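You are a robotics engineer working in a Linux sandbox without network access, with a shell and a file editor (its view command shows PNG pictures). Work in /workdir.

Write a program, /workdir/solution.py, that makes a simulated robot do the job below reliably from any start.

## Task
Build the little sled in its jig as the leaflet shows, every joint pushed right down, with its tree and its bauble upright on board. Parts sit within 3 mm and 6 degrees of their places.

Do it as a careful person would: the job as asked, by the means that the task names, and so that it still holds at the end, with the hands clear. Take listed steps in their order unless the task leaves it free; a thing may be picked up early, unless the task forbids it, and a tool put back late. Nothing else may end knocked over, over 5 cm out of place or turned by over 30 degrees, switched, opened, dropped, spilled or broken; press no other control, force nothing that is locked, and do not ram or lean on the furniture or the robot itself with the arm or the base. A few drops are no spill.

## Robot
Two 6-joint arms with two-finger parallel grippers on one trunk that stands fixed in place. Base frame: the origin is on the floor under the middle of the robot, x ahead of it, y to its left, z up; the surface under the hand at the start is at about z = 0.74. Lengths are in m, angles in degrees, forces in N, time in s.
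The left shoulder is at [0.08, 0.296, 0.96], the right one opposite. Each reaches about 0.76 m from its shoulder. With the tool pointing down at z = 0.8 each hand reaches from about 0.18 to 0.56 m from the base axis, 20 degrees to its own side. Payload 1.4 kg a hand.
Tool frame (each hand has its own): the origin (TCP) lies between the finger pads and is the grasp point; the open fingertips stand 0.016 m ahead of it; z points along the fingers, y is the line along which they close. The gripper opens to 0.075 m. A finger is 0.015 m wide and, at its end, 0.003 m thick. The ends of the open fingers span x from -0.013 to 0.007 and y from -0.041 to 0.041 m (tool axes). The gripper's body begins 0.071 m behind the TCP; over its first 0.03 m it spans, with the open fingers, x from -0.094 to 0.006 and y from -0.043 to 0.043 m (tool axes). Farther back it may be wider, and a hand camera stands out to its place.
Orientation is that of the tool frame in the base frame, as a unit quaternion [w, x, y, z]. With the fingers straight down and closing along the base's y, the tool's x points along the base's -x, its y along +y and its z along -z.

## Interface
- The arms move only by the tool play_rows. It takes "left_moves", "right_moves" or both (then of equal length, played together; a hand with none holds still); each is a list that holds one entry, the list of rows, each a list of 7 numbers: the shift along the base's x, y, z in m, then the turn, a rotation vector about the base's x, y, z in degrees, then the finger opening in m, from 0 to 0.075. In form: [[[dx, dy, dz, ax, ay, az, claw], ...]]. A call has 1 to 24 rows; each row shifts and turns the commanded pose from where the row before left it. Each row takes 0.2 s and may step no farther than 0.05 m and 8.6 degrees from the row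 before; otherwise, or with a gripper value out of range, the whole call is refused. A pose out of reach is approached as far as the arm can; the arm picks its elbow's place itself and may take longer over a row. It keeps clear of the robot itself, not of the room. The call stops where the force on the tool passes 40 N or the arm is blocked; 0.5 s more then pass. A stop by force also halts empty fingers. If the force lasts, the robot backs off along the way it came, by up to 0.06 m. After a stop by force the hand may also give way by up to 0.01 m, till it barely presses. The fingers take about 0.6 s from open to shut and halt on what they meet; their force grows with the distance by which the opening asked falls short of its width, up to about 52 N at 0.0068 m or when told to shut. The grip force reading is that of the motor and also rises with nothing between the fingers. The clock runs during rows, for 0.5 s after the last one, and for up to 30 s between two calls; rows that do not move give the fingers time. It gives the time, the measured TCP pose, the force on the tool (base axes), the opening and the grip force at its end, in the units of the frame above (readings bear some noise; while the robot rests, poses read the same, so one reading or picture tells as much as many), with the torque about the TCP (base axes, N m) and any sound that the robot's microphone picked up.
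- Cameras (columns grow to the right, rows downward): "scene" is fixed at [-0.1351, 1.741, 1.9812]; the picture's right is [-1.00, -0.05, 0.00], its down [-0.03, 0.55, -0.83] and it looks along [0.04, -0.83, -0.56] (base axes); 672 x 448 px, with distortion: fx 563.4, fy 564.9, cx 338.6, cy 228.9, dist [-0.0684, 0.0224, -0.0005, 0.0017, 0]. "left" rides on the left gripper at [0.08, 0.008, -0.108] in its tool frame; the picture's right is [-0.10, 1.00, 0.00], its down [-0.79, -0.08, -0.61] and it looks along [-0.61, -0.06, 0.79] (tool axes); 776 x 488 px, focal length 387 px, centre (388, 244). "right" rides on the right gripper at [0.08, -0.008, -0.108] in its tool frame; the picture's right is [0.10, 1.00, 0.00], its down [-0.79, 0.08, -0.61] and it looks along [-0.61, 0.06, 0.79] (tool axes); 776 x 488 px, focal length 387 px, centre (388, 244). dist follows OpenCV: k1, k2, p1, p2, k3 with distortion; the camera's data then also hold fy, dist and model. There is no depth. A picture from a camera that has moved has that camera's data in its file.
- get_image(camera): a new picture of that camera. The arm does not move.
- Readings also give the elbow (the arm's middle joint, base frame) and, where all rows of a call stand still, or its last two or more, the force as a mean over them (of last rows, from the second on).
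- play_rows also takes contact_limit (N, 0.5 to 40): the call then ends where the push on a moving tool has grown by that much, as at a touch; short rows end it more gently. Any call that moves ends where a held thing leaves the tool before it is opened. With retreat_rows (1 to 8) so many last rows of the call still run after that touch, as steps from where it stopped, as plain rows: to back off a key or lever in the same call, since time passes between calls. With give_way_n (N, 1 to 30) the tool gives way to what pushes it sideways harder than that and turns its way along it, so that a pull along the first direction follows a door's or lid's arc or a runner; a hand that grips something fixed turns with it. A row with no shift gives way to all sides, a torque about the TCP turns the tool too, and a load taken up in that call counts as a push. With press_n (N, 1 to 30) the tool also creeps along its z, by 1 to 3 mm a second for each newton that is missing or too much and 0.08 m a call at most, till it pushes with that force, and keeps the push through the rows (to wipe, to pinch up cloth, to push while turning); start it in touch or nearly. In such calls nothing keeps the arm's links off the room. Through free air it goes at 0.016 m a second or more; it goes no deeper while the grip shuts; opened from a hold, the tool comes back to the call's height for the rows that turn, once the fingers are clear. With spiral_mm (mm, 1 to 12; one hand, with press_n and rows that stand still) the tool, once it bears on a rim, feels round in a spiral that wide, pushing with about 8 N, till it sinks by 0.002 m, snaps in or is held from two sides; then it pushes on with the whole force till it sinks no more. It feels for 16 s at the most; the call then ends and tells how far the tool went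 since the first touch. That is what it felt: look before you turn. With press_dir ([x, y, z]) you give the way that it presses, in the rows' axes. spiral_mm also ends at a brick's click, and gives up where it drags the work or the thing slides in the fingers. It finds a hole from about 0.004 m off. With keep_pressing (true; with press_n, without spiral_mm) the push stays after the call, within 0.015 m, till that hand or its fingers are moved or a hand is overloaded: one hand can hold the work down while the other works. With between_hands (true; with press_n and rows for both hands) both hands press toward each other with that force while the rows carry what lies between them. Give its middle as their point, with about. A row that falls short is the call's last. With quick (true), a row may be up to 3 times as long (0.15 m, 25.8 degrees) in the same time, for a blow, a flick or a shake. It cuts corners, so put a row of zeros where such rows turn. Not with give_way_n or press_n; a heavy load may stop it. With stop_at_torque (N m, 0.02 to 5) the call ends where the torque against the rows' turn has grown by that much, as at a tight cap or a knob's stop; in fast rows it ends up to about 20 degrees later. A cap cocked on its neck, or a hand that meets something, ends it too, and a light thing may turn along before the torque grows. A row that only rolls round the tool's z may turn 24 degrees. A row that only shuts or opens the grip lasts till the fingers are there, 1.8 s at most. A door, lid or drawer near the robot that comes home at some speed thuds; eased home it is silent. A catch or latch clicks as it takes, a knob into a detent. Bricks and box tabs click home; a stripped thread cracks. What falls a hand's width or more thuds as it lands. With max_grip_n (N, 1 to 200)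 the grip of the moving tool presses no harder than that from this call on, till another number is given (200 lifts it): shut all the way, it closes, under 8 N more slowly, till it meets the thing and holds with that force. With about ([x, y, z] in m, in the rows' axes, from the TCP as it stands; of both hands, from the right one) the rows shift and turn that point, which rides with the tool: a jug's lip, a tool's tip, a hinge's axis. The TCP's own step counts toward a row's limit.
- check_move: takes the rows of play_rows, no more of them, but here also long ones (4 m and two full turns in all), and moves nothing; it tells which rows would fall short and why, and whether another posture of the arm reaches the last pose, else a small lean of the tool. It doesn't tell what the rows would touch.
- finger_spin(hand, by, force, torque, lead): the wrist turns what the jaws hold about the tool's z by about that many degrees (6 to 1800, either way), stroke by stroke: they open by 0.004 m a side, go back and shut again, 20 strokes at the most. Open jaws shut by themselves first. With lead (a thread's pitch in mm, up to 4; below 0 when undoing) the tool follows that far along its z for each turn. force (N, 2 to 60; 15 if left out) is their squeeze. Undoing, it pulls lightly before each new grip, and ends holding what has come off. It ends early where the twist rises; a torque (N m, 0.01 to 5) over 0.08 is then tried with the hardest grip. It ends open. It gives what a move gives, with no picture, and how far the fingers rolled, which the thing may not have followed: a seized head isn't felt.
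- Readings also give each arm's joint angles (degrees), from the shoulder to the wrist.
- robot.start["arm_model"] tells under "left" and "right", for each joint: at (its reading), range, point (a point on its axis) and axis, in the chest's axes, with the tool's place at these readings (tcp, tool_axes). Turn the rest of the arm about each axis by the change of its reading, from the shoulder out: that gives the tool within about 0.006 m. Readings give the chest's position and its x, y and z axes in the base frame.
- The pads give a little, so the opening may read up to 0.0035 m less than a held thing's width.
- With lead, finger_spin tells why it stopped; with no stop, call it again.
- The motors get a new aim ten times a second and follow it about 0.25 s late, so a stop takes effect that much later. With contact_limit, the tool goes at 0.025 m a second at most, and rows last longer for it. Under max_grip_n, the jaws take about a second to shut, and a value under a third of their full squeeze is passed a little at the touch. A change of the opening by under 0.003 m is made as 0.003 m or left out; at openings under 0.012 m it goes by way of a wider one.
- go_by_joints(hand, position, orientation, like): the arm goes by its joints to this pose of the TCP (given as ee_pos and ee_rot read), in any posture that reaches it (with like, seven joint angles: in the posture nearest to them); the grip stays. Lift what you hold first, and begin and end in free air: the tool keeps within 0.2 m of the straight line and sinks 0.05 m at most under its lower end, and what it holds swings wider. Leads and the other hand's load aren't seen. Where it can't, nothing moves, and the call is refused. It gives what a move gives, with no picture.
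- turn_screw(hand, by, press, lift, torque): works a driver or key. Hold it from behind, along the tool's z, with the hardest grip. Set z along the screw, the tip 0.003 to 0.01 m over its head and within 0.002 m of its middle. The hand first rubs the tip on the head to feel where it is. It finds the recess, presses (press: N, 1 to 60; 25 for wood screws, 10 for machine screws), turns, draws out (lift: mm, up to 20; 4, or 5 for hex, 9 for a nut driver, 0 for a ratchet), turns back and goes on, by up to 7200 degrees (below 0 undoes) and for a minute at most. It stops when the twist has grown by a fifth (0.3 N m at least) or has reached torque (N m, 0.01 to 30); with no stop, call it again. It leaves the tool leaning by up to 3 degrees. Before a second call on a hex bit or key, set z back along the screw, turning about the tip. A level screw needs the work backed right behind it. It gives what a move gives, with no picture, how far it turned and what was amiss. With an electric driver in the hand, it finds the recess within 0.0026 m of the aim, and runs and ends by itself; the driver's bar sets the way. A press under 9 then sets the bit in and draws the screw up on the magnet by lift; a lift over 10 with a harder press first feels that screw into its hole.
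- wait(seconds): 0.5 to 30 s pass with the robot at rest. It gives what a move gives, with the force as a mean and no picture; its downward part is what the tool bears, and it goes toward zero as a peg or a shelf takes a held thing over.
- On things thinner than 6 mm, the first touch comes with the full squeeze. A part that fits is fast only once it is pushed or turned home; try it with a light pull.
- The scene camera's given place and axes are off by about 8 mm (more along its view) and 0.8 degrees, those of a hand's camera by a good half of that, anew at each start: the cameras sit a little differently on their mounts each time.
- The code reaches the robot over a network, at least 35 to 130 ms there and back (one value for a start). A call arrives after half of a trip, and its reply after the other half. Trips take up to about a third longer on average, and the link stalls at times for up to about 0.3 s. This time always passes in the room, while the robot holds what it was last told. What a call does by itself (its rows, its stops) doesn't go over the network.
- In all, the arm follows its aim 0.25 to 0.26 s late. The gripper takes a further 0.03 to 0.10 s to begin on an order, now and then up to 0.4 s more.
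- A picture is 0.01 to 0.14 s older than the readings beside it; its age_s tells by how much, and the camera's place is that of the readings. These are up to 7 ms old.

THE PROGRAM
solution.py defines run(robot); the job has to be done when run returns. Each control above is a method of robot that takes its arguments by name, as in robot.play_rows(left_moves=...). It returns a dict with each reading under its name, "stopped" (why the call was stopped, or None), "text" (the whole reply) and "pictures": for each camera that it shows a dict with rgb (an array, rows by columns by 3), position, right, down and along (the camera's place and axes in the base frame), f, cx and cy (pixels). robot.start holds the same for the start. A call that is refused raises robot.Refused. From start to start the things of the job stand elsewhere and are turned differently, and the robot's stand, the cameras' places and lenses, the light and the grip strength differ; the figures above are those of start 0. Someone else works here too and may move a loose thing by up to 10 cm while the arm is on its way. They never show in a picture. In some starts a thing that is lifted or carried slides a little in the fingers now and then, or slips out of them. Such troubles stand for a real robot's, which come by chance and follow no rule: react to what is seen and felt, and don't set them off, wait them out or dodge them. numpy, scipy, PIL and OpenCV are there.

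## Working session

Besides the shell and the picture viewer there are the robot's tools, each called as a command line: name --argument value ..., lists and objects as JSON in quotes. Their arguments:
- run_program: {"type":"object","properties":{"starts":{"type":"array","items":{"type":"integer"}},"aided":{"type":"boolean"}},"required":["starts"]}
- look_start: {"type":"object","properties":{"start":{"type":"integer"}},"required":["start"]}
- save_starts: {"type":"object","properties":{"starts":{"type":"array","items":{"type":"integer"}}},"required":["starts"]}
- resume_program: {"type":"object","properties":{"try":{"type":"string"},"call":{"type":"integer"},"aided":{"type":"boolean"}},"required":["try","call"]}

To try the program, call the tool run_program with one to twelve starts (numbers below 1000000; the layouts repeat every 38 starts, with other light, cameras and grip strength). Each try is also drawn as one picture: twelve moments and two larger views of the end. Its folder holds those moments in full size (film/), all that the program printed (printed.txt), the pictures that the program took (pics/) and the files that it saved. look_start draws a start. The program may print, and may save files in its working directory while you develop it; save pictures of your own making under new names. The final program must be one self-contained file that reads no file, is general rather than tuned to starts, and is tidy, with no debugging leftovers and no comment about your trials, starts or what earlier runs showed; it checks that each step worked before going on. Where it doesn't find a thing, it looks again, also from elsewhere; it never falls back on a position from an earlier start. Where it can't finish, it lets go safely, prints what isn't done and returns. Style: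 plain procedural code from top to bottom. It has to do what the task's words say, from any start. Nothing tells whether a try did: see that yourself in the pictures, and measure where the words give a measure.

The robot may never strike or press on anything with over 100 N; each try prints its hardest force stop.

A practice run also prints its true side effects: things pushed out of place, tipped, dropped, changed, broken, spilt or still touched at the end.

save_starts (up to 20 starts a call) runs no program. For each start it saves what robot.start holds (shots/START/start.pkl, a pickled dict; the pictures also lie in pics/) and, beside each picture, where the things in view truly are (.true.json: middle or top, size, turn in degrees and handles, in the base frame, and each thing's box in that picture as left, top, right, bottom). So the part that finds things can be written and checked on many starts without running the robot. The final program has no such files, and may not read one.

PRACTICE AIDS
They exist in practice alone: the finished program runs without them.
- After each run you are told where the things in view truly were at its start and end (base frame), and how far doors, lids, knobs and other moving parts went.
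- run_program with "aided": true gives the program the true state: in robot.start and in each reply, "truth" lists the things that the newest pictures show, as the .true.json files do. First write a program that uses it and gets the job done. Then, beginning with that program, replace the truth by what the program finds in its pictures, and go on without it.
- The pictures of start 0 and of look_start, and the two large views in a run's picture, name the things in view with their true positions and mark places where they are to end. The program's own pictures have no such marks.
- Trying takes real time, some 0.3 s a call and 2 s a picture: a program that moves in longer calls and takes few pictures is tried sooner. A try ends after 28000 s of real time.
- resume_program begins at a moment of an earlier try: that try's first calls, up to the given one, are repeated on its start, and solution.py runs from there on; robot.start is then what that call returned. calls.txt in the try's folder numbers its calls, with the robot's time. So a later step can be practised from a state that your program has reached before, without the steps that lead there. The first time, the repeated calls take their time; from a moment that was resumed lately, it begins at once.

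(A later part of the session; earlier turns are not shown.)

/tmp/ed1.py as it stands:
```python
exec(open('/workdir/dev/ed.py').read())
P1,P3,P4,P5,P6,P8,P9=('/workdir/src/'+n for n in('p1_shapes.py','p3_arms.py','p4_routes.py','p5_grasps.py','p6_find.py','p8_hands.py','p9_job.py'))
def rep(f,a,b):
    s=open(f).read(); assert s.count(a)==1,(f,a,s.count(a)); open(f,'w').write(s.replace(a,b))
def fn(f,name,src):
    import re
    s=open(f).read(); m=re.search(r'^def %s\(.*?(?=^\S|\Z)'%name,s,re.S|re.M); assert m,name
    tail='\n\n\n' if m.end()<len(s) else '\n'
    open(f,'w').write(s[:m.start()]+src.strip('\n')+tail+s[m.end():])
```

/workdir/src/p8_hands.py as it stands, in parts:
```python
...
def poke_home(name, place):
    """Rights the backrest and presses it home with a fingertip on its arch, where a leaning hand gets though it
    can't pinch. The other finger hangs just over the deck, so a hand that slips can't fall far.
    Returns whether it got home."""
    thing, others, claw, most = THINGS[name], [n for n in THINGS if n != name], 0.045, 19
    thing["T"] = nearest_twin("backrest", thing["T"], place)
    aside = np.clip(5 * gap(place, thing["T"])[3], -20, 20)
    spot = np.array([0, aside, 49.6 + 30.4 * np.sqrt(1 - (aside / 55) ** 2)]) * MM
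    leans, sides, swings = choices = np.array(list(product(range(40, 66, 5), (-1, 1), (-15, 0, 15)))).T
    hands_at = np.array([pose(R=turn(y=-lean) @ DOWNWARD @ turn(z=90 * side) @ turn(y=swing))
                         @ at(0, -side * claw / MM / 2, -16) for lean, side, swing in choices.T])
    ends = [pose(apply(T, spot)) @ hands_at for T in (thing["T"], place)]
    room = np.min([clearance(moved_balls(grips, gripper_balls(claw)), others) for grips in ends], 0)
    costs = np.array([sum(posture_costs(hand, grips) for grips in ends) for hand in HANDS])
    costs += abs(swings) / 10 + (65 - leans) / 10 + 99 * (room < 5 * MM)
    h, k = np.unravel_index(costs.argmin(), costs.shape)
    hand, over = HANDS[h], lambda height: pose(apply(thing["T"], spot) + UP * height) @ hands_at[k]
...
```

```bash
cd /workdir && cat /tmp/pk.sh; cut -c1-200 runs/083_start1230/notes.txt | grep -v touch | head -90
```

```text
awk -v f=$2 "/backrest plan/{f=1} f" $1/notes.txt | grep -E "poke|touch|found|FAULT|backrest|FIN|down" | sed -E 's/(\]) \[[^]]*\] \[[^]]*\] (\[[^]]*\] [0-9.]+ *)$/\1 \2/' | awk '/touch/{sub(/^[0-9]+ +touch/,""); printf "%s",$0; next}{printf "\n%s",$0}' | sed -E 's/ +/ /g'
622 backrest poke left [65.0 1.0 0.0] 0.358 1.61
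628 found 0.81 [3.8 0.7 7.4 -0.2 -20.8 0.3]
632 found 0.76 [3.7 0.8 7.5 -0.1 -20.8 0.5]
636 found 0.77 [3.8 0.4 7.9 -0.1 -20.9 0.3]
641 down [1.4 0.3 -0.6 -0.3 -0.4 0.1] 5
644    poke [0.0 0.0 4.0] [0.3 0.7 6.7] [0.1 -20.9 0.5] [-0.1 0.8 0.2] [0.2 1.0 1.4] [-0.0 0.5 1.3] 0.74 
647    poke [0.8 -0.2 4.0] [1.2 1.2 6.1] [1.0 -19.6 0.6] [0.5 1.6 0.6] [0.8 2.4 2.5] [0.2 1.3 1.2] 0.72 
650    poke [1.5 -0.4 5.8] [1.6 1.1 5.5] [1.0 -17.5 0.4] [0.6 1.7 0.5] [0.9 2.7 2.1] [0.4 1.3 1.1] 0.70 
653    poke [2.3 -0.7 7.8] [1.7 1.1 5.4] [1.2 -14.2 0.3] [0.6 1.9 0.5] [1.1 2.8 2.0] [0.5 1.4 0.9] 0.76 
656    poke [2.9 -0.9 7.8] [1.5 0.9 5.2] [1.5 -10.6 0.2] [0.6 1.6 0.3] [1.2 2.5 1.6] [0.5 1.2 0.9] 0.78 
659    poke [3.4 -1.0 7.8] [1.0 0.8 5.4] [2.0 -6.4 0.2] [0.5 1.5 0.3] [1.4 3.4 0.8] [0.4 1.1 1.0] 0.82 
662    poke [3.7 -1.0 7.8] [0.8 0.7 5.2] [2.3 -1.6 0.3] [0.5 1.2 0.4] [1.4 3.4 0.5] [0.5 0.9 1.1] 0.83 
665    poke [3.0 -1.1 10.1] [0.4 0.4 4.1] [2.6 1.0 0.3] [0.1 0.9 0.1] [1.0 2.7 0.1] [0.2 0.6 1.1] 0.87 
668    poke [2.1 -1.0 10.1] [-0.3 -1.1 4.6] [2.3 1.5 0.1] [-0.5 -0.2 0.8] [0.9 2.5 0.2] [0.7 2.2 0.4] 0.86 
671    poke [1.4 -0.4 12.7] [-0.8 -0.2 3.6] [0.9 0.6 -0.2] [-0.6 0.9 1.7] [1.4 5.0 1.6] [0.8 2.8 0.8] 0.85 
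674    poke [1.1 -0.2 12.7] [-0.3 1.5 2.8] [1.1 0.6 0.2] [-0.2 2.1 1.1] [1.5 5.3 1.6] [0.9 4.1 0.0] 0.86 
677    poke [0.8 -0.8 12.7] [-1.4 -0.8 4.1] [0.6 0.7 -0.0] [0.2 2.9 0.6] [1.5 5.3 1.6] [0.7 4.4 0.2] 0.83 
680    poke [0.8 -0.2 15.6] [-2.1 -1.4 2.3] [-1.1 -0.1 -0.1] [0.3 4.0 0.3] [1.5 6.0 1.8] [0.8 4.1 0.3] 0.81 
683    poke [1.2 0.5 15.6] [-0.2 1.8 -0.0] [-0.8 -0.1 -0.0] [-0.0 2.8 1.0] [1.3 6.0 1.9] [-0.0 2.5 0.8] 0.82 
686    poke [1.0 -0.5 15.6] [-1.3 -0.2 1.2] [-1.0 0.5 -0.2] [0.1 4.0 0.4] [1.2 5.1 1.4] [0.5 3.6 0.4] 0.84 
689    poke [1.0 -0.3 19.0] [-0.3 1.7 -0.3] [0.1 1.0 0.0] [-0.1 2.5 1.2] [1.3 5.1 1.5] [0.9 5.0 -0.1] 0.85 
692    poke [0.6 -1.2 19.0] [-2.8 -0.8 0.6] [-0.4 1.6 1.1] [0.3 3.9 0.5] [1.4 4.8 1.3] [0.9 3.3 0.3] 0.63 
695    poke [0.7 -0.5 19.0] [-1.7 -1.1 1.0] [-0.2 1.8 -0.2] [0.2 3.0 0.9] [1.5 4.9 1.3] [0.8 3.9 0.2] 0.82 
698    poke [0.4 0.2 19.0] [-0.4 1.7 -0.2] [0.1 0.5 0.0] [0.0 2.3 1.3] [1.5 5.0 1.4] [1.0 4.5 0.1] 0.83 
701    poke [0.3 -0.8 19.0] [-1.2 -0.5 0.5] [0.1 0.3 -0.1] [0.3 3.4 0.6] [1.4 4.9 1.4] [1.0 4.3 0.1] 0.82 
706 found 0.87 [0.3 1.8 -0.2 -0.1 -2.8 0.1]
708 sled r2(-0.0 0.0 -0.2 -3.3 -0.0 0.0|0.9) r1(-0.6 0.0 0.0 -2.1 0.0 -0.0|0.9) b1(-0.2 1.9 -0.1 0.1 -0.2 0.2|0.9) b2(-0.1 0.4 0.1 -0.2 0.1 -0.4|0.6) wt(-0.1 2.5 1.4 -2.0 0.5 -0.4|0.8) n2(0.2 3.4 2.9 
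708 FAULT [] ['wide slat', 'narrow slat 2', 'narrow slat 1', 'backrest']
714 sled r2(0.0 -0.1 -0.1 -3.1 -0.1 0.0|0.9) r1(-0.4 0.1 -0.1 -2.7 -0.1 -0.0|0.9) b1(-0.3 1.7 -0.2 0.1 -0.0 0.1|0.8) b2(-0.1 2.0 1.2 -1.6 0.8 0.3|0.7) wt(-0.1 2.4 1.4 -1.8 0.5 -0.5|0.9) n2(0.1 2.5 3.3
714 FAULT [] ['wide slat', 'narrow slat 2', 'narrow slat 1', 'backrest']
714 wide slat again ('left', '4.6')
717 pick wide slat 0.95 [-0.5 0.0 0.4 -0.8 0.1 0.1] [4.2 4.8 47.5 0.4 -0.9 -0.0]
719 pick wide slat 0.96 [-0.7 -0.1 0.3 -0.8 0.1 0.1] [0.1 1.4 21.4 0.4 0.3 0.2]
723 pick wide slat 0.95 [-0.6 -0.1 0.1 -0.8 0.0 0.0] [0.7 -0.4 2.6 -0.0 0.0 -0.2]
725 width 0.0308 49.9 [0.9 -0.5 -0.9 -0.1 -0.2 0.0]
728    drive [0.0 0.0 0.0] 1 [-0.3 2.2 1.3] [-2.6 0.3 -0.6] [-0.1 2.2 2.9] [0.1 2.1 0.8] [-0.5 1.7 -0.4] 0.87 
731    drive [0.1 -0.9 -2.0] 1 [-0.3 1.7 1.1] [-0.1 0.5 -0.3] [-0.1 1.8 1.9] [-0.4 1.6 0.8] [-0.3 1.5 -0.3] 0.87 
734    drive [0.2 -1.7 -3.5] 1 [-0.4 1.4 1.0] [-0.1 0.2 -0.3] [-0.0 1.5 1.5] [-0.5 1.3 0.8] [-0.2 1.4 -0.2] 0.89 
737    drive [0.4 -2.6 -5.2] 1 [-0.4 1.2 1.0] [0.1 0.1 -0.3] [-0.2 1.2 1.2] [-0.6 1.1 0.9] [-0.3 1.3 -0.3] 0.88 
740    drive [0.6 -3.5 -7.1] 1 [-0.3 0.8 0.9] [-0.1 -0.1 -0.2] [-0.1 0.9 0.7] [-0.5 0.7 0.9] [-0.2 1.2 -0.2] 0.88 
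743    drive [0.8 -4.6 -9.3] 1 [-0.4 0.5 0.9] [0.1 -0.2 -0.2] [-0.1 0.6 0.5] [-0.5 0.5 0.9] [-0.2 1.1 -0.2] 0.88 
746    drive [1.0 -5.9 -11.8] 1 [-0.2 0.1 0.5] [0.2 -0.0 -0.1] [0.0 0.4 0.1] [-0.4 0.2 1.1] [-0.1 1.1 -0.1] 0.88 
749    drive [1.4 -6.4 -18.3] 1 [-0.3 -0.3 0.2] [0.3 0.1 0.1] [0.6 0.2 -0.1] [0.0 0.2 1.0] [0.0 1.0 -0.1] 0.88 
761 sled r2(-0.1 -0.1 -0.1 -1.4 -0.0 0.0|0.9) r1(-0.2 0.1 -0.1 -0.5 -0.1 -0.0|0.9) b1(-0.2 0.3 -0.2 -0.0 0.1 0.1|0.8) b2(-0.2 0.7 0.1 -0.2 0.8 0.1|0.8) n2(0.1 0.5 0.1 -0.1 0.3 -0.2|0.9) n1(0.0 0.5 1.0
761 mend []
761 FIN
```

```bash
cd /workdir && tail -8 runs/083_start1230/notes.txt; grep -n "true\|truth" runs/083_start1230/notes.txt | head; ls runs/083_start1230; cat dev/aid.py | head -120
```

```text
737    drive [0.4 -2.6 -5.2] 1 [-0.4 1.2 1.0] [0.1 0.1 -0.3] [-0.2 1.2 1.2] [-0.6 1.1 0.9] [-0.3 1.3 -0.3] 0.88 
740    drive [0.6 -3.5 -7.1] 1 [-0.3 0.8 0.9] [-0.1 -0.1 -0.2] [-0.1 0.9 0.7] [-0.5 0.7 0.9] [-0.2 1.2 -0.2] 0.88 
743    drive [0.8 -4.6 -9.3] 1 [-0.4 0.5 0.9] [0.1 -0.2 -0.2] [-0.1 0.6 0.5] [-0.5 0.5 0.9] [-0.2 1.1 -0.2] 0.88 
746    drive [1.0 -5.9 -11.8] 1 [-0.2 0.1 0.5] [0.2 -0.0 -0.1] [0.0 0.4 0.1] [-0.4 0.2 1.1] [-0.1 1.1 -0.1] 0.88 
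749    drive [1.4 -6.4 -18.3] 1 [-0.3 -0.3 0.2] [0.3 0.1 0.1] [0.6 0.2 -0.1] [0.0 0.2 1.0] [0.0 1.0 -0.1] 0.88 
761 sled r2(-0.1 -0.1 -0.1 -1.4 -0.0 0.0|0.9) r1(-0.2 0.1 -0.1 -0.5 -0.1 -0.0|0.9) b1(-0.2 0.3 -0.2 -0.0 0.1 0.1|0.8) b2(-0.2 0.7 0.1 -0.2 0.8 0.1|0.8) n2(0.1 0.5 0.1 -0.1 0.3 -0.2|0.9) n1(0.0 0.5 1.0 -0.2 -1.1 -0.3|0.9) bt(-0.2 0.3 0.8 0.9 -2.0 -0.2|0.9) wt(0.1 0.4 0.1 -0.1 0.1 -0.1|0.9)
761 mend []
761 FIN
calls.txt
film
film.png
log.pkl
notes.txt
pics
poke_701_end.jpg
printed.txt
sled_8_1.jpg
sled_8_2.jpg
solution.py
wide_slat_in.jpg

# ================= development aids (not in the final program)
import pickle, time
LOG = []
np.set_printoptions(suppress=True, linewidth=170)
def mm(v): v=np.array(v,float); return np.r_[v[:3]*1000, v[3:]].round(2)
class Rec:
    def __init__(s, r): s.r = r; s.start = r.start; s.Refused = r.Refused; s.n = 0; s.truth = {}; LOG.append(dict(call='start', r={k: v for k, v in r.start.items() if k != 'pictures'}))
    def __getattr__(s, name):
        f = getattr(s.r, name)
        def g(**kw):
            r = f(**kw); s.n += 1
            LOG.append(dict(call=name, kw=kw, n=s.n, r={k: v for k, v in r.items() if k != 'pictures'}))
            if 'truth' in r: s.last_truth = r['truth']
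            return r
        return g
def dump(): pickle.dump(LOG, open('log.pkl', 'wb')); open('notes.txt', 'w').write('\n'.join(NOTES) + '\n')
NOTES = []
def note(*a):
    f = lambda x: '[' + ' '.join('%.1f' % v for v in x) + ']' if isinstance(x, np.ndarray) else '%.3g' % x if isinstance(x, float) else str(x)
    NOTES.append('%d ' % getattr(STATE.get('robot'), 'n', 0) + ' '.join(map(f, a)))
KIND = {'sled runner': ('runner', (-12.9, 0, 33.6)), 'cross bearer': ('bearer', (0, 0, 16)), 'backrest': ('backrest', (0, 0, 40)), 'narrow slat': ('narrow slat', (0, 0, 3)),
        'wide slat': ('wide slat', (0, 0, 3)), 'tow bar': ('tow bar', (0, 0, 0)), 'small bauble': ('bauble', (0, 0, 9.5)), 'mini yarn tree': ('tree', (0, 0, 37.5)), 'slotted rack': ('rack', (0, 0, 5.5))}
def truth_poses(truth):
    out = []
    for t in (truth['things'] if isinstance(truth, dict) else truth):
        if t['name'] in KIND:
            kind, c = KIND[t['name']]
            out.append((kind, pose(t['centre'], turn(z=t['yaw'] + 90)) @ at(*-np.array(c, float)), t))
    return out
def aided_world(robot):
    P = truth_poses(robot.start['truth'])
    back = [T for k, T, t in P if k == 'backrest'][0]
    J = back @ at(-52.9, -261, -4)
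    STATE['base'] = inv(J)
    take_readings(robot.start)
    add_thing('jig', 'jig', np.eye(4), spread(0, 0))
    count = {}
    for k, T, t in P:
        count[k] = count.get(k, 0) + 1
        name = k + (' %d' % count[k] if k in ('runner', 'bearer', 'narrow slat') else '')
        add_thing(name, k, STATE['base'] @ T, spread(3, 1, 0.5, 0.5))
def overlay(view, name=None, names=None, crop=None, zoom=1):
    im = np.ascontiguousarray(np.clip(view['rgb'][..., ::-1] * 1.25, 0, 255).astype('u1'))
    im = cv2.resize(im, None, fx=zoom, fy=zoom, interpolation=cv2.INTER_CUBIC)
    C = inv(camera_of(view))
    scene = {n: (t['shape'], C @ place_of(n)) for n, t in THINGS.items()}
    for n in (names or scene):
        P, _, _ = visible_edges(view, *scene[n], [scene[m] for m in scene if m != n])
        for u, v in (pixels(view, P) + .5) * zoom: im[int(v), int(u)] = (0, 255, 0) if not THINGS[n]['hand'] else (255, 255, 0)
    P, _, _ = visible_edges(view, finger_shape(view['width']), inv(ARMS[view['hand']]['camera']), masked=False)
    for u, v in (pixels(view, P) + .5) * zoom: im[int(v), int(u)] = (0, 255, 255)
    if crop: im = im[crop[1] * zoom:crop[3] * zoom, crop[0] * zoom:crop[2] * zoom]
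    im = im[::-1, ::-1]
    if name: cv2.imwrite(name, im)
    return im
DOWN = np.diag([-1.0, 1, -1])
def tool(x, y, z, yaw=0, pitch=0, roll=0): return pose(np.array([x, y, z]) * MM, turn(z=yaw) @ turn(y=-pitch) @ turn(x=roll) @ DOWN)
def snap():
    LOG.append(dict(call='snap', arms={h: dict(a) for h, a in ARMS.items()}, base=STATE['base'], things={n: {k: v for k, v in t.items() if k != 'shape'} for n, t in THINGS.items()}, state={'built': dict(STATE.get('built', {}))}))
_look = look
def look(hand):
    snap(); v = _look(hand); LOG.append(dict(call='view', view={k: x for k, x in v.items() if k not in ('smooth', 'plain', 'free', 'rgb')}, jpg=cv2.imencode('.jpg', v['rgb'], [cv2.IMWRITE_JPEG_QUALITY, 96])[1])); return v
def view_pose(h, target, az, el, dist, off=19):
    d = turn(z=az) @ turn(y=el) @ np.array([1., 0, 0])
    R = turn(z=az) @ turn(y=-(90 - el + off - 37.6)) @ DOWN
    return pose(np.array(target) * MM - d * dist * MM - R @ ARMS[h]['camera'][:3, 3], R)
def run_dir(run):
    import glob
    return sorted(glob.glob('/workdir/runs/' + ('%03d_*' % run if isinstance(run, int) else '%03d_start%d' % run)))[0]
def resume(robot, run, index=-1):
    import glob
    L = pickle.load(open(run_dir(run) + '/log.pkl', 'rb'))
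    if index > 0: L = L[:[i for i, e in enumerate(L) if e.get('n') == index + 1][0]]; index = -1
    s = [e for e in L if e['call'] == 'snap'][index]
    SHAPES.update(make_shapes()); STATE.update(robot=robot, base=s['base']); STATE.update(s.get('state', {}))
    ARMS.update({h: dict(a) for h, a in s['arms'].items()})
    for n, t in s['things'].items(): THINGS[n] = {**t, 'shape': SHAPES[t['kind']]}
    for e in L[max(i for i, e in enumerate(L) if e is s):]:
        for h in HANDS:
            for row in e.get('kw', {}).get(h + '_moves', [[]])[0]:
                A = ARMS[h]['aim']; ARMS[h]['aim'] = pose(A[:3, 3] + row[:3], turn(*row[3:6]) @ A[:3, :3]); ARMS[h]['claw'] = row[6]
    take_readings(robot.wait(seconds=0.5))
def run(robot):
    robot = Rec(robot)
    try: go(robot)
    finally: snap(); dump()

def keep(tag):
    snap()
    cv2.imwrite(tag.replace(' ', '_') + '.jpg', np.hstack([overlay(v) for v in STATE['latest']]))

def frame_state(hands, point, name, tag):
    arm = ARMS[THINGS[name]['hand'] or 'left']
    keepb = (arm['bias'].copy(), arm['covariance'].copy(), arm['T'].copy())
    arm['covariance'] = arm['covariance'] + np.diag(np.r_[[0.001 ** 2] * 3, np.zeros(24)])
    d = {n: spread(1.5, 2) for n in STATE['built']}
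    if THINGS[name]['hand']: d[name] = IN_HAND / 2
    observe(hands, point, d, WIDE[1:])
    out = []
    for n in sorted(set(STATE['built']) | {name}):
        T = place_of(n); k = THINGS[n]['kind']
        P = STATE['built'].get(n, STATE.get('place'))
        e = mm(gap(nearest_twin(k, P, T), T)).round(1); out.append('%s%s(%s)' % (n[0], n[-1], ' '.join('%.1f' % x for x in e[:6])))
    print('    ', tag, ' '.join(out))
    arm['bias'], arm['covariance'], arm['T'] = keepb

def resume_any(robot, options):
    """options: (run, start, global call). Picks the one whose last readings match."""
    r = robot.wait(seconds=0.5); best = None
    for run, start, n in options:
        L = pickle.load(open(run_dir((run, start)) + '/log.pkl', 'rb'))
        cut = [i for i, e in enumerate(L) if e.get('n') == n][0]
        while cut + 1 < len(L) and L[cut + 1]['call'] in ('view',): cut += 1
        nxt = [e for e in L[cut + 1:] if e['call'] == 'snap']
        L = L[:cut + 1]
        last = [e for e in L if 'left_ee_pos' in e.get('r', {})][-1]['r']
        d = sum(norm(np.subtract(last[h + '_ee_pos'], r[h + '_ee_pos'])) for h in HANDS)
        if best is None or d < best[0]: best = (d, L, n, (run, start), nxt)
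    d, L, n, key, nxt = best
```

View /workdir/runs/083_start1230/film.png

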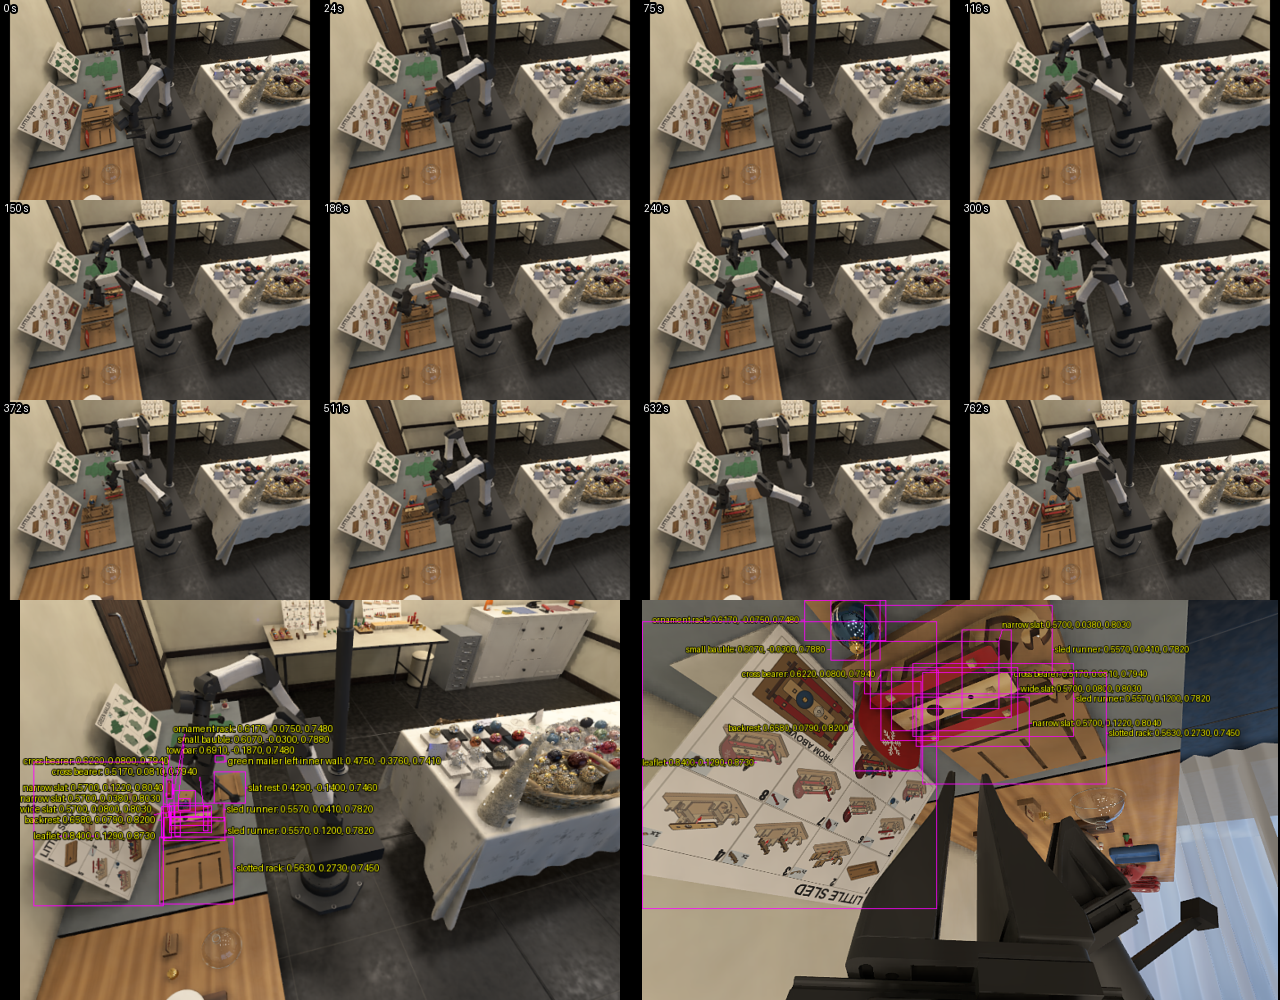

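resume_program --try "079_start1190" --call 707

```text
start 1190: the program ran to its end; ended at 823 s after 60 calls; force stops 0; side effects: none; picture: runs/084_start1190/film.png
truly, at the start (base frame, m): sled runner middle [0.487, 0.234, 0.778], turned -100.0 degrees; sled runner middle [0.48, 0.19, 0.778], turned -100.0 degrees; cross bearer middle [0.39, 0.419, 0.756], turned 179.0 degrees; cross bearer middle [0.497, 0.316, 0.76], turned -100.0 degrees; backrest middle [0.575, 0.302, 0.784], turned -100.0 degrees; narrow slat middle [0.383, -0.096, 0.756], turned -73.0 degrees; narrow slat middle [0.418, -0.211, 0.756], turned -73.0 degrees; wide slat middle [0.4, -0.154, 0.756], turned -73.0 degrees; tow bar middle [0.674, 0.069, 0.748], turned 68.0 degrees; small bauble middle [0.648, -0.066, 0.772], turned -44.0 degrees; mini yarn tree middle [0.656, -0.212, 0.777], turned 154.0 degrees; slotted rack middle [0.504, 0.272, 0.745], turned -100.0 degrees; green mailer left front ear middle [0.355, -0.463, 0.741], turned to -0.0 degrees (shut 90.0, open 0.0); green mailer left wall top middle [0.425, -0.41, 0.741], turned to -0.0 degrees (shut 90.0, open 0.0); green mailer left outer wall middle [0.425, -0.445, 0.741], turned to -0.0 degrees (shut 90.0, open 0.0); green mailer left inner wall middle [0.425, -0.376, 0.741], turned to -0.0 degrees (shut 90.0, open 0.0)
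truly, at the end (base frame, m): sled runner middle [0.507, 0.12, 0.782], turned -90.0 degrees; sled runner middle [0.507, 0.04, 0.782], turned -90.0 degrees; cross bearer middle [0.467, 0.08, 0.794], turned 90.0 degrees; cross bearer middle [0.572, 0.081, 0.794], turned -90.0 degrees; backrest middle [0.609, 0.08, 0.818], turned -90.0 degrees; narrow slat middle [0.52, 0.038, 0.804], turned -90.0 degrees; narrow slat middle [0.52, 0.122, 0.804], turned -90.0 degrees; wide slat middle [0.52, 0.08, 0.803], turned -90.0 degrees; tow bar middle [0.337, 0.076, 0.748], turned 109.0 degrees; small bauble middle [0.648, -0.066, 0.772], turned -44.0 degrees; mini yarn tree middle [0.656, -0.212, 0.777], turned 154.0 degrees; ornament rack middle [0.572, -0.12, 0.748], turned -90.0 degrees; slotted rack middle [0.504, 0.272, 0.745], turned -100.0 degrees; leaflet middle [0.833, 0.055, 0.873], turned -90.0 degrees; slat rest middle [0.4, -0.154, 0.746], turned -73.0 degrees; green mailer left inner wall middle [0.425, -0.376, 0.741], turned to -0.0 degrees (shut 90.0, open 0.0)
truly, parts that move: green mailer left front ear turns from 90 (shut) to 0 (open) degrees: -0 at the start, -0 to -0 on the way, -0 at the end; green mailer left wall top turns from 90 (shut) to 0 (open) degrees: -0 at the start, -0 to -0 on the way, -0 at the end; green mailer left outer wall turns from 90 (shut) to 0 (open) degrees: -0 at the start, -0 to -0 on the way, -0 at the end; green mailer left inner wall turns from 90 (shut) to 0 (open) degrees: -0 at the start, -0 to -0 on the way, -0 at the end; green mailer front wall turns from 90 (shut) to 0 (open) degrees: -0 at the start, -0 to -0 on the way, -0 at the end; green mailer left back ear turns from 90 (shut) to 0 (open) degrees: 0 at the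 start, 0 to 0 on the way, 0 at the end; green mailer left lid wing turns from 90 (shut) to 0 (open) degrees: 0 at the start, 0 to 0 on the way, 0 at the end
resumed (79, 1190) 707 miss 0.0012
```

```bash
cd /workdir && python3 final.py && wc solution.py && sed -n 1,420p solution.py
```

```text
2406 lines; undefined: [] unused: ['run']
unused local in poke_home {'sides'}
  2406  16309 120327 solution.py
"""Builds the little sled in its jig, in the order of the leaflet.

The hand cameras do all the measuring: the edges of known shapes are fitted to their pictures,
which places the hands, the loose parts and the part in the fingers relative to the jig.
World frame: the origin is on the table under the sled's deck, x to the sled's rear, z up.
Lengths are in metres (shapes are drawn in millimetres), angles in degrees.
"""
import re
from itertools import islice, product

import cv2
import numpy as np
from scipy.linalg import block_diag
from scipy.optimize import least_squares
from scipy.spatial import cKDTree
from scipy.spatial.distance import cdist
from scipy.spatial.transform import Rotation

MM = 0.001
UP = np.array([0.0, 0.0, 1.0])


# ---------------------------------------------------------------- poses

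def turn(x=0.0, y=0.0, z=0.0):
    """Rotation matrix for a rotation vector in degrees."""
    return Rotation.from_rotvec([x, y, z], degrees=True).as_matrix()


def turn_of(R):
    return Rotation.from_matrix(R).as_rotvec(degrees=True)


def pose(p=(0, 0, 0), R=np.eye(3)):
    T = np.eye(4)
    T[:3, :3], T[:3, 3] = R, p
    return T


def at(x=0.0, y=0.0, z=0.0, yaw=0.0):
    """Level pose from millimetres and degrees."""
    return pose(np.array([x, y, z]) * MM, turn(z=yaw))


def inv(T):
    return np.linalg.inv(T)


def apply(T, points):
    return np.asarray(points) @ T[:3, :3].T + T[:3, 3]


def twist(v):
    """Pose for a small shift (m) and turn (degrees)."""
    return pose(v[:3], turn(*v[3:]))


def twist_of(T):
    return np.r_[T[:3, 3], turn_of(T[:3, :3])]


def shifted(T, shift):
    return pose(T[:3, 3] + shift, T[:3, :3])


def gap(A, B):
    """Shift and turn, in the outer axes, that take pose A to pose B."""
    return np.r_[B[:3, 3] - A[:3, 3], turn_of(B[:3, :3] @ A[:3, :3].T)]


def norm(v):
    return np.linalg.norm(v, axis=-1)


def unit(v):
    return v / (norm(v)[..., None] + 1e-12)


def heading(v):
    return np.degrees(np.arctan2(v[1], v[0]))


def spread(shift, angle, lift=None, tilt=None):
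    """Standard deviations of a pose, from millimetres and degrees."""
    lift, tilt = shift if lift is None else lift, angle if tilt is None else tilt
    return np.array([shift * MM, shift * MM, lift * MM, tilt, tilt, angle]) + 1e-7


# ---------------------------------------------------------------- shapes
# A shape holds points on its edges, each with the edge's direction, the normals and finishes of
# its two faces and its kind, and a list of solids for occlusion and clearance.

BOARD, BOARD_SIDE, PLY, BURNT, RED, YARN, GOLD, BLACK, PAPER = range(9)
TONE = np.array([0.7, 0.4, 0.55, 0.25, 0.55, 0.55, 0.55, 0.2, 0.9])
RIDGE, GROOVE, SMOOTH = range(3)
AXES = {"z": np.eye(3), "y": turn(x=90), "x": np.array([[0.0, 0, 1], [1, 0, 0], [0, 1, 0]])}
CELLS_PER_MM = 4


def arc(x, y, radius, start, end, count, radius_y=None):
    a = np.radians(np.linspace(start, end, count))
    return list(zip(x + radius * np.cos(a), y + (radius_y or radius) * np.sin(a)))


def disc(x, y, radius):
    return arc(x, y, radius, 0, 345, 24)


def rectangle(x, y, length, width, radius=0):
    corners = ((1, 1, 0), (-1, 1, 90), (-1, -1, 180), (1, -1, 270))
    return [point for sx, sy, a in corners
            for point in arc(x + sx * (length / 2 - radius), y + sy * (width / 2 - radius), radius, a, a + 90,
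                             5 if radius else 1)]


def edge_rows(start, end, normal_a, normal_b, kind, finish_a, finish_b, step=2.0):
    start, end = np.array(start, float), np.array(end, float)
    count = int(norm(end - start) / step + 0.7)
    return [[*(start + (i + 0.5) / count * (end - start)), *unit(end - start), *normal_a, *normal_b,
             kind, finish_a, finish_b] for i in range(count)]


def make_shape(rows, solids=(), axis="z"):
    rows, A = np.array(rows).reshape(-1, 15), AXES[axis]
    return {"point": rows[:, :3] @ A.T * MM, "along": rows[:, 3:6] @ A.T, "a": rows[:, 6:9] @ A.T,
            "b": rows[:, 9:12] @ A.T, "kind": rows[:, 12].astype(int), "finish": rows[:, 13:].astype(int),
            "solids": list(solids)}


def solid(rings, low, high, axis="z"):
    """An extruded outline with holes, as a map of the signed distance to that outline."""
    rings = [np.array(ring, float) for ring in rings]
    corner, far = rings[0].min(0) - 1, rings[0].max(0) + 1
    mask = np.zeros(((far - corner)[::-1] * CELLS_PER_MM + 2).astype(int), np.uint8)
    cv2.fillPoly(mask, [np.round((ring - corner) * CELLS_PER_MM * 16).astype(np.int32) for ring in rings], 1, shift=4)
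    depth = cv2.distanceTransform(1 - mask, cv2.DIST_L2, 5) - cv2.distanceTransform(mask, cv2.DIST_L2, 5)
    return {"T": pose(R=AXES[axis]), "low": np.r_[corner, low] * MM, "high": np.r_[far, high] * MM,
            "depth": depth * (MM / CELLS_PER_MM)}


def prism(outline, low, high, axis, face, side, holes=(), ends=(0, 1), walls=True, filled=True):
    rows = []
    for index, ring in enumerate([outline, *holes]):
        P = np.array(ring, float)
        if (cv2.contourArea(P.astype(np.float32), True) > 0) == (index > 0):
            P = P[::-1]
        Q = np.roll(P, -1, 0)
        along = np.c_[unit(Q - P), np.zeros(len(P))]
        out = np.cross(along, UP)
        for i in range(len(P)):
            for end in ends:
                z = (low, high)[end]
                rows += edge_rows([*P[i], z], [*Q[i], z], UP * (2 * end - 1), out[i], RIDGE, face, side)
            if walls:
                kind = SMOOTH if along[i] @ along[i - 1] > 0.85 else RIDGE if out[i - 1] @ along[i] < 0 else GROOVE
                rows += edge_rows([*P[i], low], [*P[i], high], out[i - 1], out[i], kind, side, side)
    return make_shape(rows, [solid([outline, *holes], low, high, axis)] if filled else [], axis)


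def cone(low, high, radius_low, radius_high, finish, ends=(0, 1), slices=1):
    rows, ring = [], np.c_[arc(0, 0, 1, 0, 350, 36), np.zeros(36)]
    out = unit(unit(ring + np.roll(ring, -1, 0)) + UP * (radius_low - radius_high) / (high - low))
    rims = ring * radius_low + UP * low, ring * radius_high + UP * high
    for i in range(36):
        rows += edge_rows(rims[0][i], rims[1][i], out[i - 1], out[i], SMOOTH, finish, finish)
        for end in ends:
            rows += edge_rows(rims[end][i], rims[end][(i + 1) % 36], UP * (2 * end - 1), out[i], RIDGE, finish, finish,
                              step=1.5)
    z = np.linspace(low, high, slices + 1)
    radii = np.interp((z[1:] + z[:-1]) / 2, (low, high), (radius_low, radius_high))
    return make_shape(rows, [solid([disc(0, 0, r)], z[i], z[i + 1]) for i, r in enumerate(radii)])


def joined(*shapes):
    shape = {key: np.concatenate([s[key] for s in shapes]) for key in shapes[0] if key != "solids"}
    return {**shape, "solids": [body for s in shapes for body in s["solids"]]}


def board(outline, height, holes=()):
    return joined(prism(outline, 0, height, "z", BOARD, BOARD_SIDE, holes, ends=(1,), walls=False),
                  prism(outline, 0, height, "z", BOARD_SIDE, PLY, ends=(0,), walls=False, filled=False))


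def notch(middle, mouth, bottom):
    lip = mouth + 2.1 * np.sign(bottom - mouth)
    return [(middle + 6.2, mouth), (middle + 4.15, lip), (middle + 4.15, bottom),
            (middle - 4.15, bottom), (middle - 4.15, lip), (middle - 6.2, mouth)]


POST, BACK_POST, FORK, GAUGE, PEG = 52.5, 89.5, -115.5, 40.0, 42.0
TREE_HOLE, BAUBLE_HOLE, BALL = -28.0, 20.0, 22.5
FEET = [(55, 0), *notch(GAUGE, 0, 10), *notch(-GAUGE, 0, 10), (-55, 0)]


def runner_shape():
    outline = [(BACK_POST + 12.6, 0)]
    for x in (BACK_POST, POST, -POST):
        outline += [(x + 12.6, 12), (x + 12.6, 50), *notch(x, 50, 40), (x - 12.6, 50), (x - 16, 12)]
    outline += arc(-65.5, 56, 44, -99, -166.5, 8)[:-1] + arc(FORK, 56, 12.5, -55, 70, 8)
    outline += [(FORK + 4.25, 52), (FORK - 4.25, 52)] + arc(FORK, 56, 12.5, 110, 245, 8)
    return prism(outline + arc(-65.5, 56, 56, -168, -90, 11)[1:], -4, 4, "y", PLY, BURNT)


def bearer_shape():
    pegs = [joined(prism(rectangle(0, y, 8, 8), 22, 29.5, "z", PLY, PLY, ends=()),
                   prism(rectangle(0, y, 5.5, 5.5), 29.5, 32, "z", PLY, PLY, ends=(1,), walls=False))
            for y in (-PEG, 0, PEG)]
    return joined(prism(FEET + [(-55, 22), (55, 22)], -4, 4, "x", PLY, BURNT), *pegs)


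def slat_shape(width, finish, holes=()):
    holes = [rectangle(-POST, 0, 8.3, 8.3), rectangle(POST, 0, 8.3, 8.3), *holes]
    return prism(rectangle(0, 0, 155, width, 4.4), 0, 6, "z", finish, BURNT, holes)


def tow_bar_shape():
    ends = [joined(prism(disc(0, 0, 3.9), *sorted((s * 34, s * 46)), "y", PLY, PLY, ends=()),
                   prism(rectangle(0, 0, 15.8, 15.8), *sorted((s * 46, s * 58)), "y", RED, RED)) for s in (-1, 1)]
    return joined(prism(disc(0, 0, 6.6), -33.7, 33.7, "y", RED, RED), *ends)


def bauble_shape():
    """The origin is the middle of the ball. Its outline depends on the view and is added later; the rim
    mirrors the room, so the ball looks a little smaller than it is."""
    shape = cone(21.5, 30, 6.3, 6.3, GOLD, ends=(1,))
    for z in np.arange(-BALL, BALL, 5):
        shape["solids"].append(solid([disc(0, 0, np.sqrt(BALL ** 2 - (z + 2.5) ** 2) - 0.8)], z, z + 5))
    shape["solids"].append(solid([disc(0, 0, 1.5)], 30, 41))
    return {**shape, "ball": 0.965 * BALL * MM}


def jig_shape():
    slots = [rectangle(3.8, y, 197.2, 8.2) for y in (-GAUGE, GAUGE)]
    arrow = [(-86, 0), (-66, -17.5), (-66, -6), (-50, -6), (-50, 6), (-66, 6), (-66, 17.5)]
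    return joined(board(rectangle(-3, 0, 246.1, 136.2, 5), 16, slots),
                  prism(arrow, 16, 16.1, "z", BURNT, BOARD, ends=(1,), walls=False, filled=False))


def rack_shape():
    slots = [rectangle(x, 42, 9.4, 111.8) for x in (65, -15, -85)] + [rectangle(6.5, y, 197.5, 9.4) for y in (-85, -40)]
    return board(rectangle(0, 0, 241, 211, 5), 11, slots)


def slat_rest_shape():
    rails = [prism(rectangle(x, 0, 8, 170), 4, 13, "z", BOARD, BOARD_SIDE, ends=(1,)) for x in (-39, 39)]
    return joined(board(rectangle(0, 0, 130, 170), 4), *rails)


def leaflet_shape():
    """The leaflet leans back on its stand; the origin is the middle of its foot."""
    corners, face = [(0, -210, 4), (0, 210, 4), (150, 210, 265), (150, -210, 265)], unit(np.array([-261.0, 0, 150]))
    rows = [row for a, b in zip(corners, corners[1:] + corners[:1])
            for row in edge_rows(a, b, face, unit(np.cross(np.subtract(b, a), face)), RIDGE, PAPER, PAPER, 8)]
    return make_shape(rows, [solid([[(-2, 0), (150, 265), (190, 0)]], -210, 210, "y")])


def make_shapes():
    return {
        "leaflet": leaflet_shape(),
        "jig": jig_shape(), "rack": rack_shape(), "slat rest": slat_rest_shape(),
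        "ornament rack": board(rectangle(0, 0, 58, 138, 4), 16, [disc(0, 38, 12), disc(0, -40, 4)]),
        "runner": runner_shape(), "bearer": bearer_shape(),
        "wide slat": slat_shape(32, PLY, [disc(TREE_HOLE, 0, 3.2), disc(BAUBLE_HOLE, 0, 10.3)]),
        "narrow slat": slat_shape(20, RED),
        "backrest": prism(FEET + arc(0, 49.6, 55, 180, 0, 25, 30.4), -4, 4, "x", RED, BURNT),
        "tow bar": tow_bar_shape(),
        "tree": joined(cone(0, 10, 3, 3, PLY, ends=(0,)), cone(10, 22, 10.5, 10.5, BURNT, ends=(0,)),
                       cone(22, 75, 14, 3.2, YARN, slices=6)),
        "bauble": bauble_shape(),
    }


def depth_at(body, xy):
    cell = ((xy - body["low"][:2]) * (CELLS_PER_MM / MM) + 0.5).astype(int)
    rows, columns = body["depth"].shape
    return body["depth"][cell[..., 1].clip(0, rows - 1), cell[..., 0].clip(0, columns - 1)]


def bounds_of(shape):
    corners = np.array([body["T"][:3, :3] @ body[end] for body in shape["solids"] for end in ("low", "high")])
    return corners.min(0), corners.max(0)


def distance_to(shape, T, points, limit=0.04):
    """Signed distance from points to a shape at pose T, up to a limit."""
    result, local = np.full(len(points), limit), apply(inv(T), points)
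    low, high = bounds_of(shape)
    near = np.flatnonzero(((local > low - limit) & (local < high + limit)).all(1))
    for body in shape["solids"] if len(near) else ():
        P = local[near] @ body["T"][:3, :3]
        beyond = np.maximum(body["low"] - P, P - body["high"])
        flat, outside = depth_at(body, P[:, :2]), norm(beyond[:, :2].clip(0))
        d = np.c_[np.where(outside > 0, np.hypot(flat, outside), flat), beyond[:, 2]]
        result[near] = np.minimum(result[near], norm(d.clip(0)) + d.max(1).clip(None, 0))
    return result


def hidden_by(shape, T, points):
    """Which points (camera frame) lie behind or inside a shape at pose T."""
    hidden, steps = np.zeros(len(points), bool), (np.arange(20) + 0.5) / 20
    for body in shape["solids"]:
        M = inv(T @ body["T"])
        eye, ray = M[:3, 3], points @ M[:3, :3].T + 1e-12
        t0, t1 = (body["low"] + 0.15 * MM - eye) / ray, (body["high"] - 0.15 * MM - eye) / ray
        enter, leave = np.minimum(t0, t1).max(1).clip(0), np.maximum(t0, t1).min(1).clip(None, 0.998)
        k = np.flatnonzero((enter < leave) & ~hidden)
        if not len(k):
            continue
        t = enter[k, None] + (leave - enter)[k, None] * steps
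        hidden[k] = (depth_at(body, eye[:2] + t[..., None] * ray[k, None, :2]) < -0.4 * MM).any(1)
    return hidden



# ---------------------------------------------------------------- what the program knows
# THINGS: name -> kind, world pose "T", its uncertainty "sd", and for a held thing "hand" and its
# pose "in_hand". ARMS: hand -> arm model, calibration, last readings and the grip's world pose "T".

SHAPES, THINGS, ARMS, STATE = {}, {}, {}, {}
HANDS = ("left", "right")


def other_than(hand):
    return HANDS[1 - HANDS.index(hand)]


def add_thing(name, kind, T, sd):
    THINGS[name] = {"kind": kind, "shape": SHAPES[kind], "T": T, "sd": sd, "hand": None}


def place_of(name):
    thing = THINGS[name]
    return ARMS[thing["hand"]]["T"] @ thing["in_hand"] if thing["hand"] else thing["T"]


# ---------------------------------------------------------------- the gripper, in its own frame
# The origin lies between the pads, 16 mm behind the middle of the fingertips; the axes are the tool's.

FINGER_Z = np.array([16, 10.5, 2, -6, -14, -20.6, -27, -37.8, -47, -62])
FINGER_THICKNESS = np.array([2.8, 4.1, 5.55, 6.95, 8.85, 11.65, 14.2, 18.75, 22.85, 26])


def finger_back(z):
    return -5 - (16 - z) * 0.933


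def finger_shape(width):
    """The fingers' edges that the hand's own camera sees against the background."""
    rows = []
    for s in (-1, 1):
        y, inward = s * width / MM / 2, np.array([0, -s, 0])
        rows += edge_rows((5, y, 16), (-5, y, 16), inward, UP, RIDGE, BLACK, BLACK, 1)
        rows += edge_rows((-5, y, 16), (finger_back(-4), y, -4), inward, (-0.73, 0, 0.68), RIDGE, BLACK, BLACK, 1)
        outer = np.c_[np.full(8, 5), y + s * FINGER_THICKNESS[:8], FINGER_Z[:8]]
        for a, b in zip(outer, outer[1:]):
            rows += edge_rows(a, b, (1, 0, 0), -inward, RIDGE, BLACK, BLACK, 1)
        rows += edge_rows((5, y, 16), outer[0], (1, 0, 0), UP, RIDGE, BLACK, BLACK, 0.5)
    return make_shape(rows)


def gripper_balls(width):
    """Centres and radii of balls that cover the fingers, the gripper's body and its camera."""
    balls = []
    for z in (14.5, 11, 7, 2, -3, -9, -16, -24, -33, -43, -54):
        r = np.interp(-z, -FINGER_Z, FINGER_THICKNESS) / 2
        back = finger_back(z) + 0.4 * r - 2
        for x in np.linspace(7 - r, back, int((7 - r - back) / max(r * 1.3, 3.5)) + 2):
            balls += [(x, s * (width / MM / 2 + r), z, r) for s in (-1, 1)]
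    reach = max(33, width / MM / 2 + 20)
    balls += [(x, y, z, 12) for x in np.linspace(-84, -4, 6) for y in np.linspace(-reach, reach, 7) for z in (-76, -92)]
    balls += [(-44, 0, z, 36) for z in (-115, -140, -165, -190)]
    balls += [(x, 0, -118, 9) for x in range(0, 80, 12)] + [(86, y, -117, 17) for y in (-16, 0, 16)]
    return np.array(balls) * MM


# ---------------------------------------------------------------- pictures

def pixels(view, points):
    return points[..., :2] / points[..., 2:].clip(0.005) * view["f"] + view["centre"]


def camera_of(view):
    """World pose of the camera; the view follows its arm's pose while that arm has not moved."""
    return view["T"] @ ARMS[view["hand"]]["camera"]


def mask_fingers(view, margin=4):
    to_camera, mask = inv(ARMS[view["hand"]]["camera"]), np.zeros(view["rgb"].shape[:2], np.uint8)
    for s in (-1, 1):
        y = s * view["width"] / MM / 2
        for i in range(len(FINGER_Z) - 1):
            corners = [(x, y + s * t, z) for z, thickness in zip(FINGER_Z[i:i + 2], FINGER_THICKNESS[i:i + 2])
                       for x, t in ((5, 0), (5, thickness), (finger_back(z), min(z, 0) / 15))]
            uv = pixels(view, apply(to_camera, np.array(corners) * MM))
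            cv2.fillConvexPoly(mask, cv2.convexHull(uv.round().astype(np.int32)), 1)
    base = pixels(view, apply(to_camera, np.array([(5, -70, -52), (5, 70, -52), (5, 70, -90), (5, -70, -90)]) * MM))
    cv2.fillConvexPoly(mask, base.round().astype(np.int32), 1)
    view["free"] = cv2.dilate(mask, np.ones((2 * margin + 1, 2 * margin + 1), np.uint8)) == 0


def softened(rgb):
    """A picture made ready for finding edges; and once more, without such fine lines as those of the tree's yarn."""
    plain = cv2.medianBlur(cv2.morphologyEx(rgb, cv2.MORPH_CLOSE, np.ones((5, 5))), 7)
    return {key: cv2.GaussianBlur(np.sqrt(picture.astype(np.float32) / 255), (0, 0), 0.7)
            for key, picture in (("smooth", rgb), ("plain", plain))}


def make_view(hand, picture):
    arm = ARMS[hand]
    view = {"hand": hand, "rgb": picture["rgb"], "f": picture["f"], "T": arm["T"], "width": arm["width"],
            "centre": np.array([picture["cx"], picture["cy"]]) - 0.5, "joints": arm["joints"],
            "other": ARMS[other_than(hand)]["T"], **softened(picture["rgb"])}
    mask_fingers(view)
    return view


def ball_outline(radius, centre, count=90):
    """The rim of a ball (or of a stack of them) as a camera sees it: points, directions and outward normals."""
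    centre, a = centre[..., None, :], np.linspace(0, 2 * np.pi, count, endpoint=False)[:, None]
    sight, ratio = unit(centre), (radius / norm(centre)[..., None]).clip(0, 0.9)
```

```bash
cd /workdir && python3 - <<'E'
exec(open('/tmp/ed1.py').read())
rep(P8,"leans, sides, swings = choices =","leans, _, swings = choices =")
E
cat final.py
```

```text
"""Writes the clean solution.py from src/."""
import glob, re, ast, dis, builtins, types
parts = sorted(glob.glob('/workdir/src/p*.py'))
s = ''.join(open(p).read() if i == 0 else '\n' + open(p).read() for i, p in enumerate(parts))
lines = [l for l in s.split('\n') if not re.match(r'\s*(if [^:]*: )?(note|keep|note_truth)\(', l)]
s = '\n'.join(lines)
for a, b in [('        share = observe(hands, point, {name: IN_HAND / (2 + i)})[name]', '        observe(hands, point, {name: IN_HAND / (2 + i)})'),
             ('        if number < len(STATE["built"]): continue\n', ''), (' if not STATE["built"] else ():', ':'),
             ('place, tag=(), pushing=None', 'place, pushing=None'), ('    result = observe(hands, joint_of', '    observe(hands, joint_of'),
             (', ("feel", np.r_[side, force]))', ')'), (', ("drive", loads[-1], len(loads)))', ')'), (', ("poke", np.r_[side, force]), hand)', ', hand)')]:
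    assert s.count(a) == 1, a
    s = s.replace(a, b)
assert not re.search(r'\b(note|mm|snap|keep)\(|truth', s)
open('/workdir/solution.py', 'w').write(s)
code = compile(s, 'solution.py', 'exec'); used = set(); made = set(dir(builtins))
def walk(c):
    for i in dis.get_instructions(c):
        if i.opname in ('LOAD_GLOBAL', 'LOAD_NAME'): used.add(i.argval)
        if i.opname in ('STORE_NAME', 'STORE_GLOBAL'): made.add(i.argval)
    for k in c.co_consts:
        if isinstance(k, types.CodeType): walk(k)
walk(code)
print(len(s.splitlines()), 'lines; undefined:', sorted(used - made), 'unused:', sorted(made - used - set(dir(builtins))))
for f in ast.walk(ast.parse(s)):
    if isinstance(f, ast.FunctionDef):
        st = {n.id for n in ast.walk(f) if isinstance(n, ast.Name) and isinstance(n.ctx, ast.Store)} | {a.arg for a in f.args.args}
        ld = {n.id for n in ast.walk(f) if isinstance(n, ast.Name) and isinstance(n.ctx, ast.Load)}
        if st - ld - {'_'}: print('unused local in', f.name, st - ld - {'_'})
for i, l in enumerate(s.split('\n')):
    if len(l) > 120: print(i + 1, len(l), l.strip()[:60])
```

```bash
cd /workdir && sed -i "s|^assert not re.search|s = re.sub(r'\\\\n{4,}', '\\\\n\\\\n\\\\n', s)\nassert not re.search|" final.py && grep -n "4,}" final.py && python3 final.py && cp solution.py final_v2.py
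```

```text
13:s = re.sub(r'\n{4,}', '\n\n\n', s)
2404 lines; undefined: [] unused: ['run']
```

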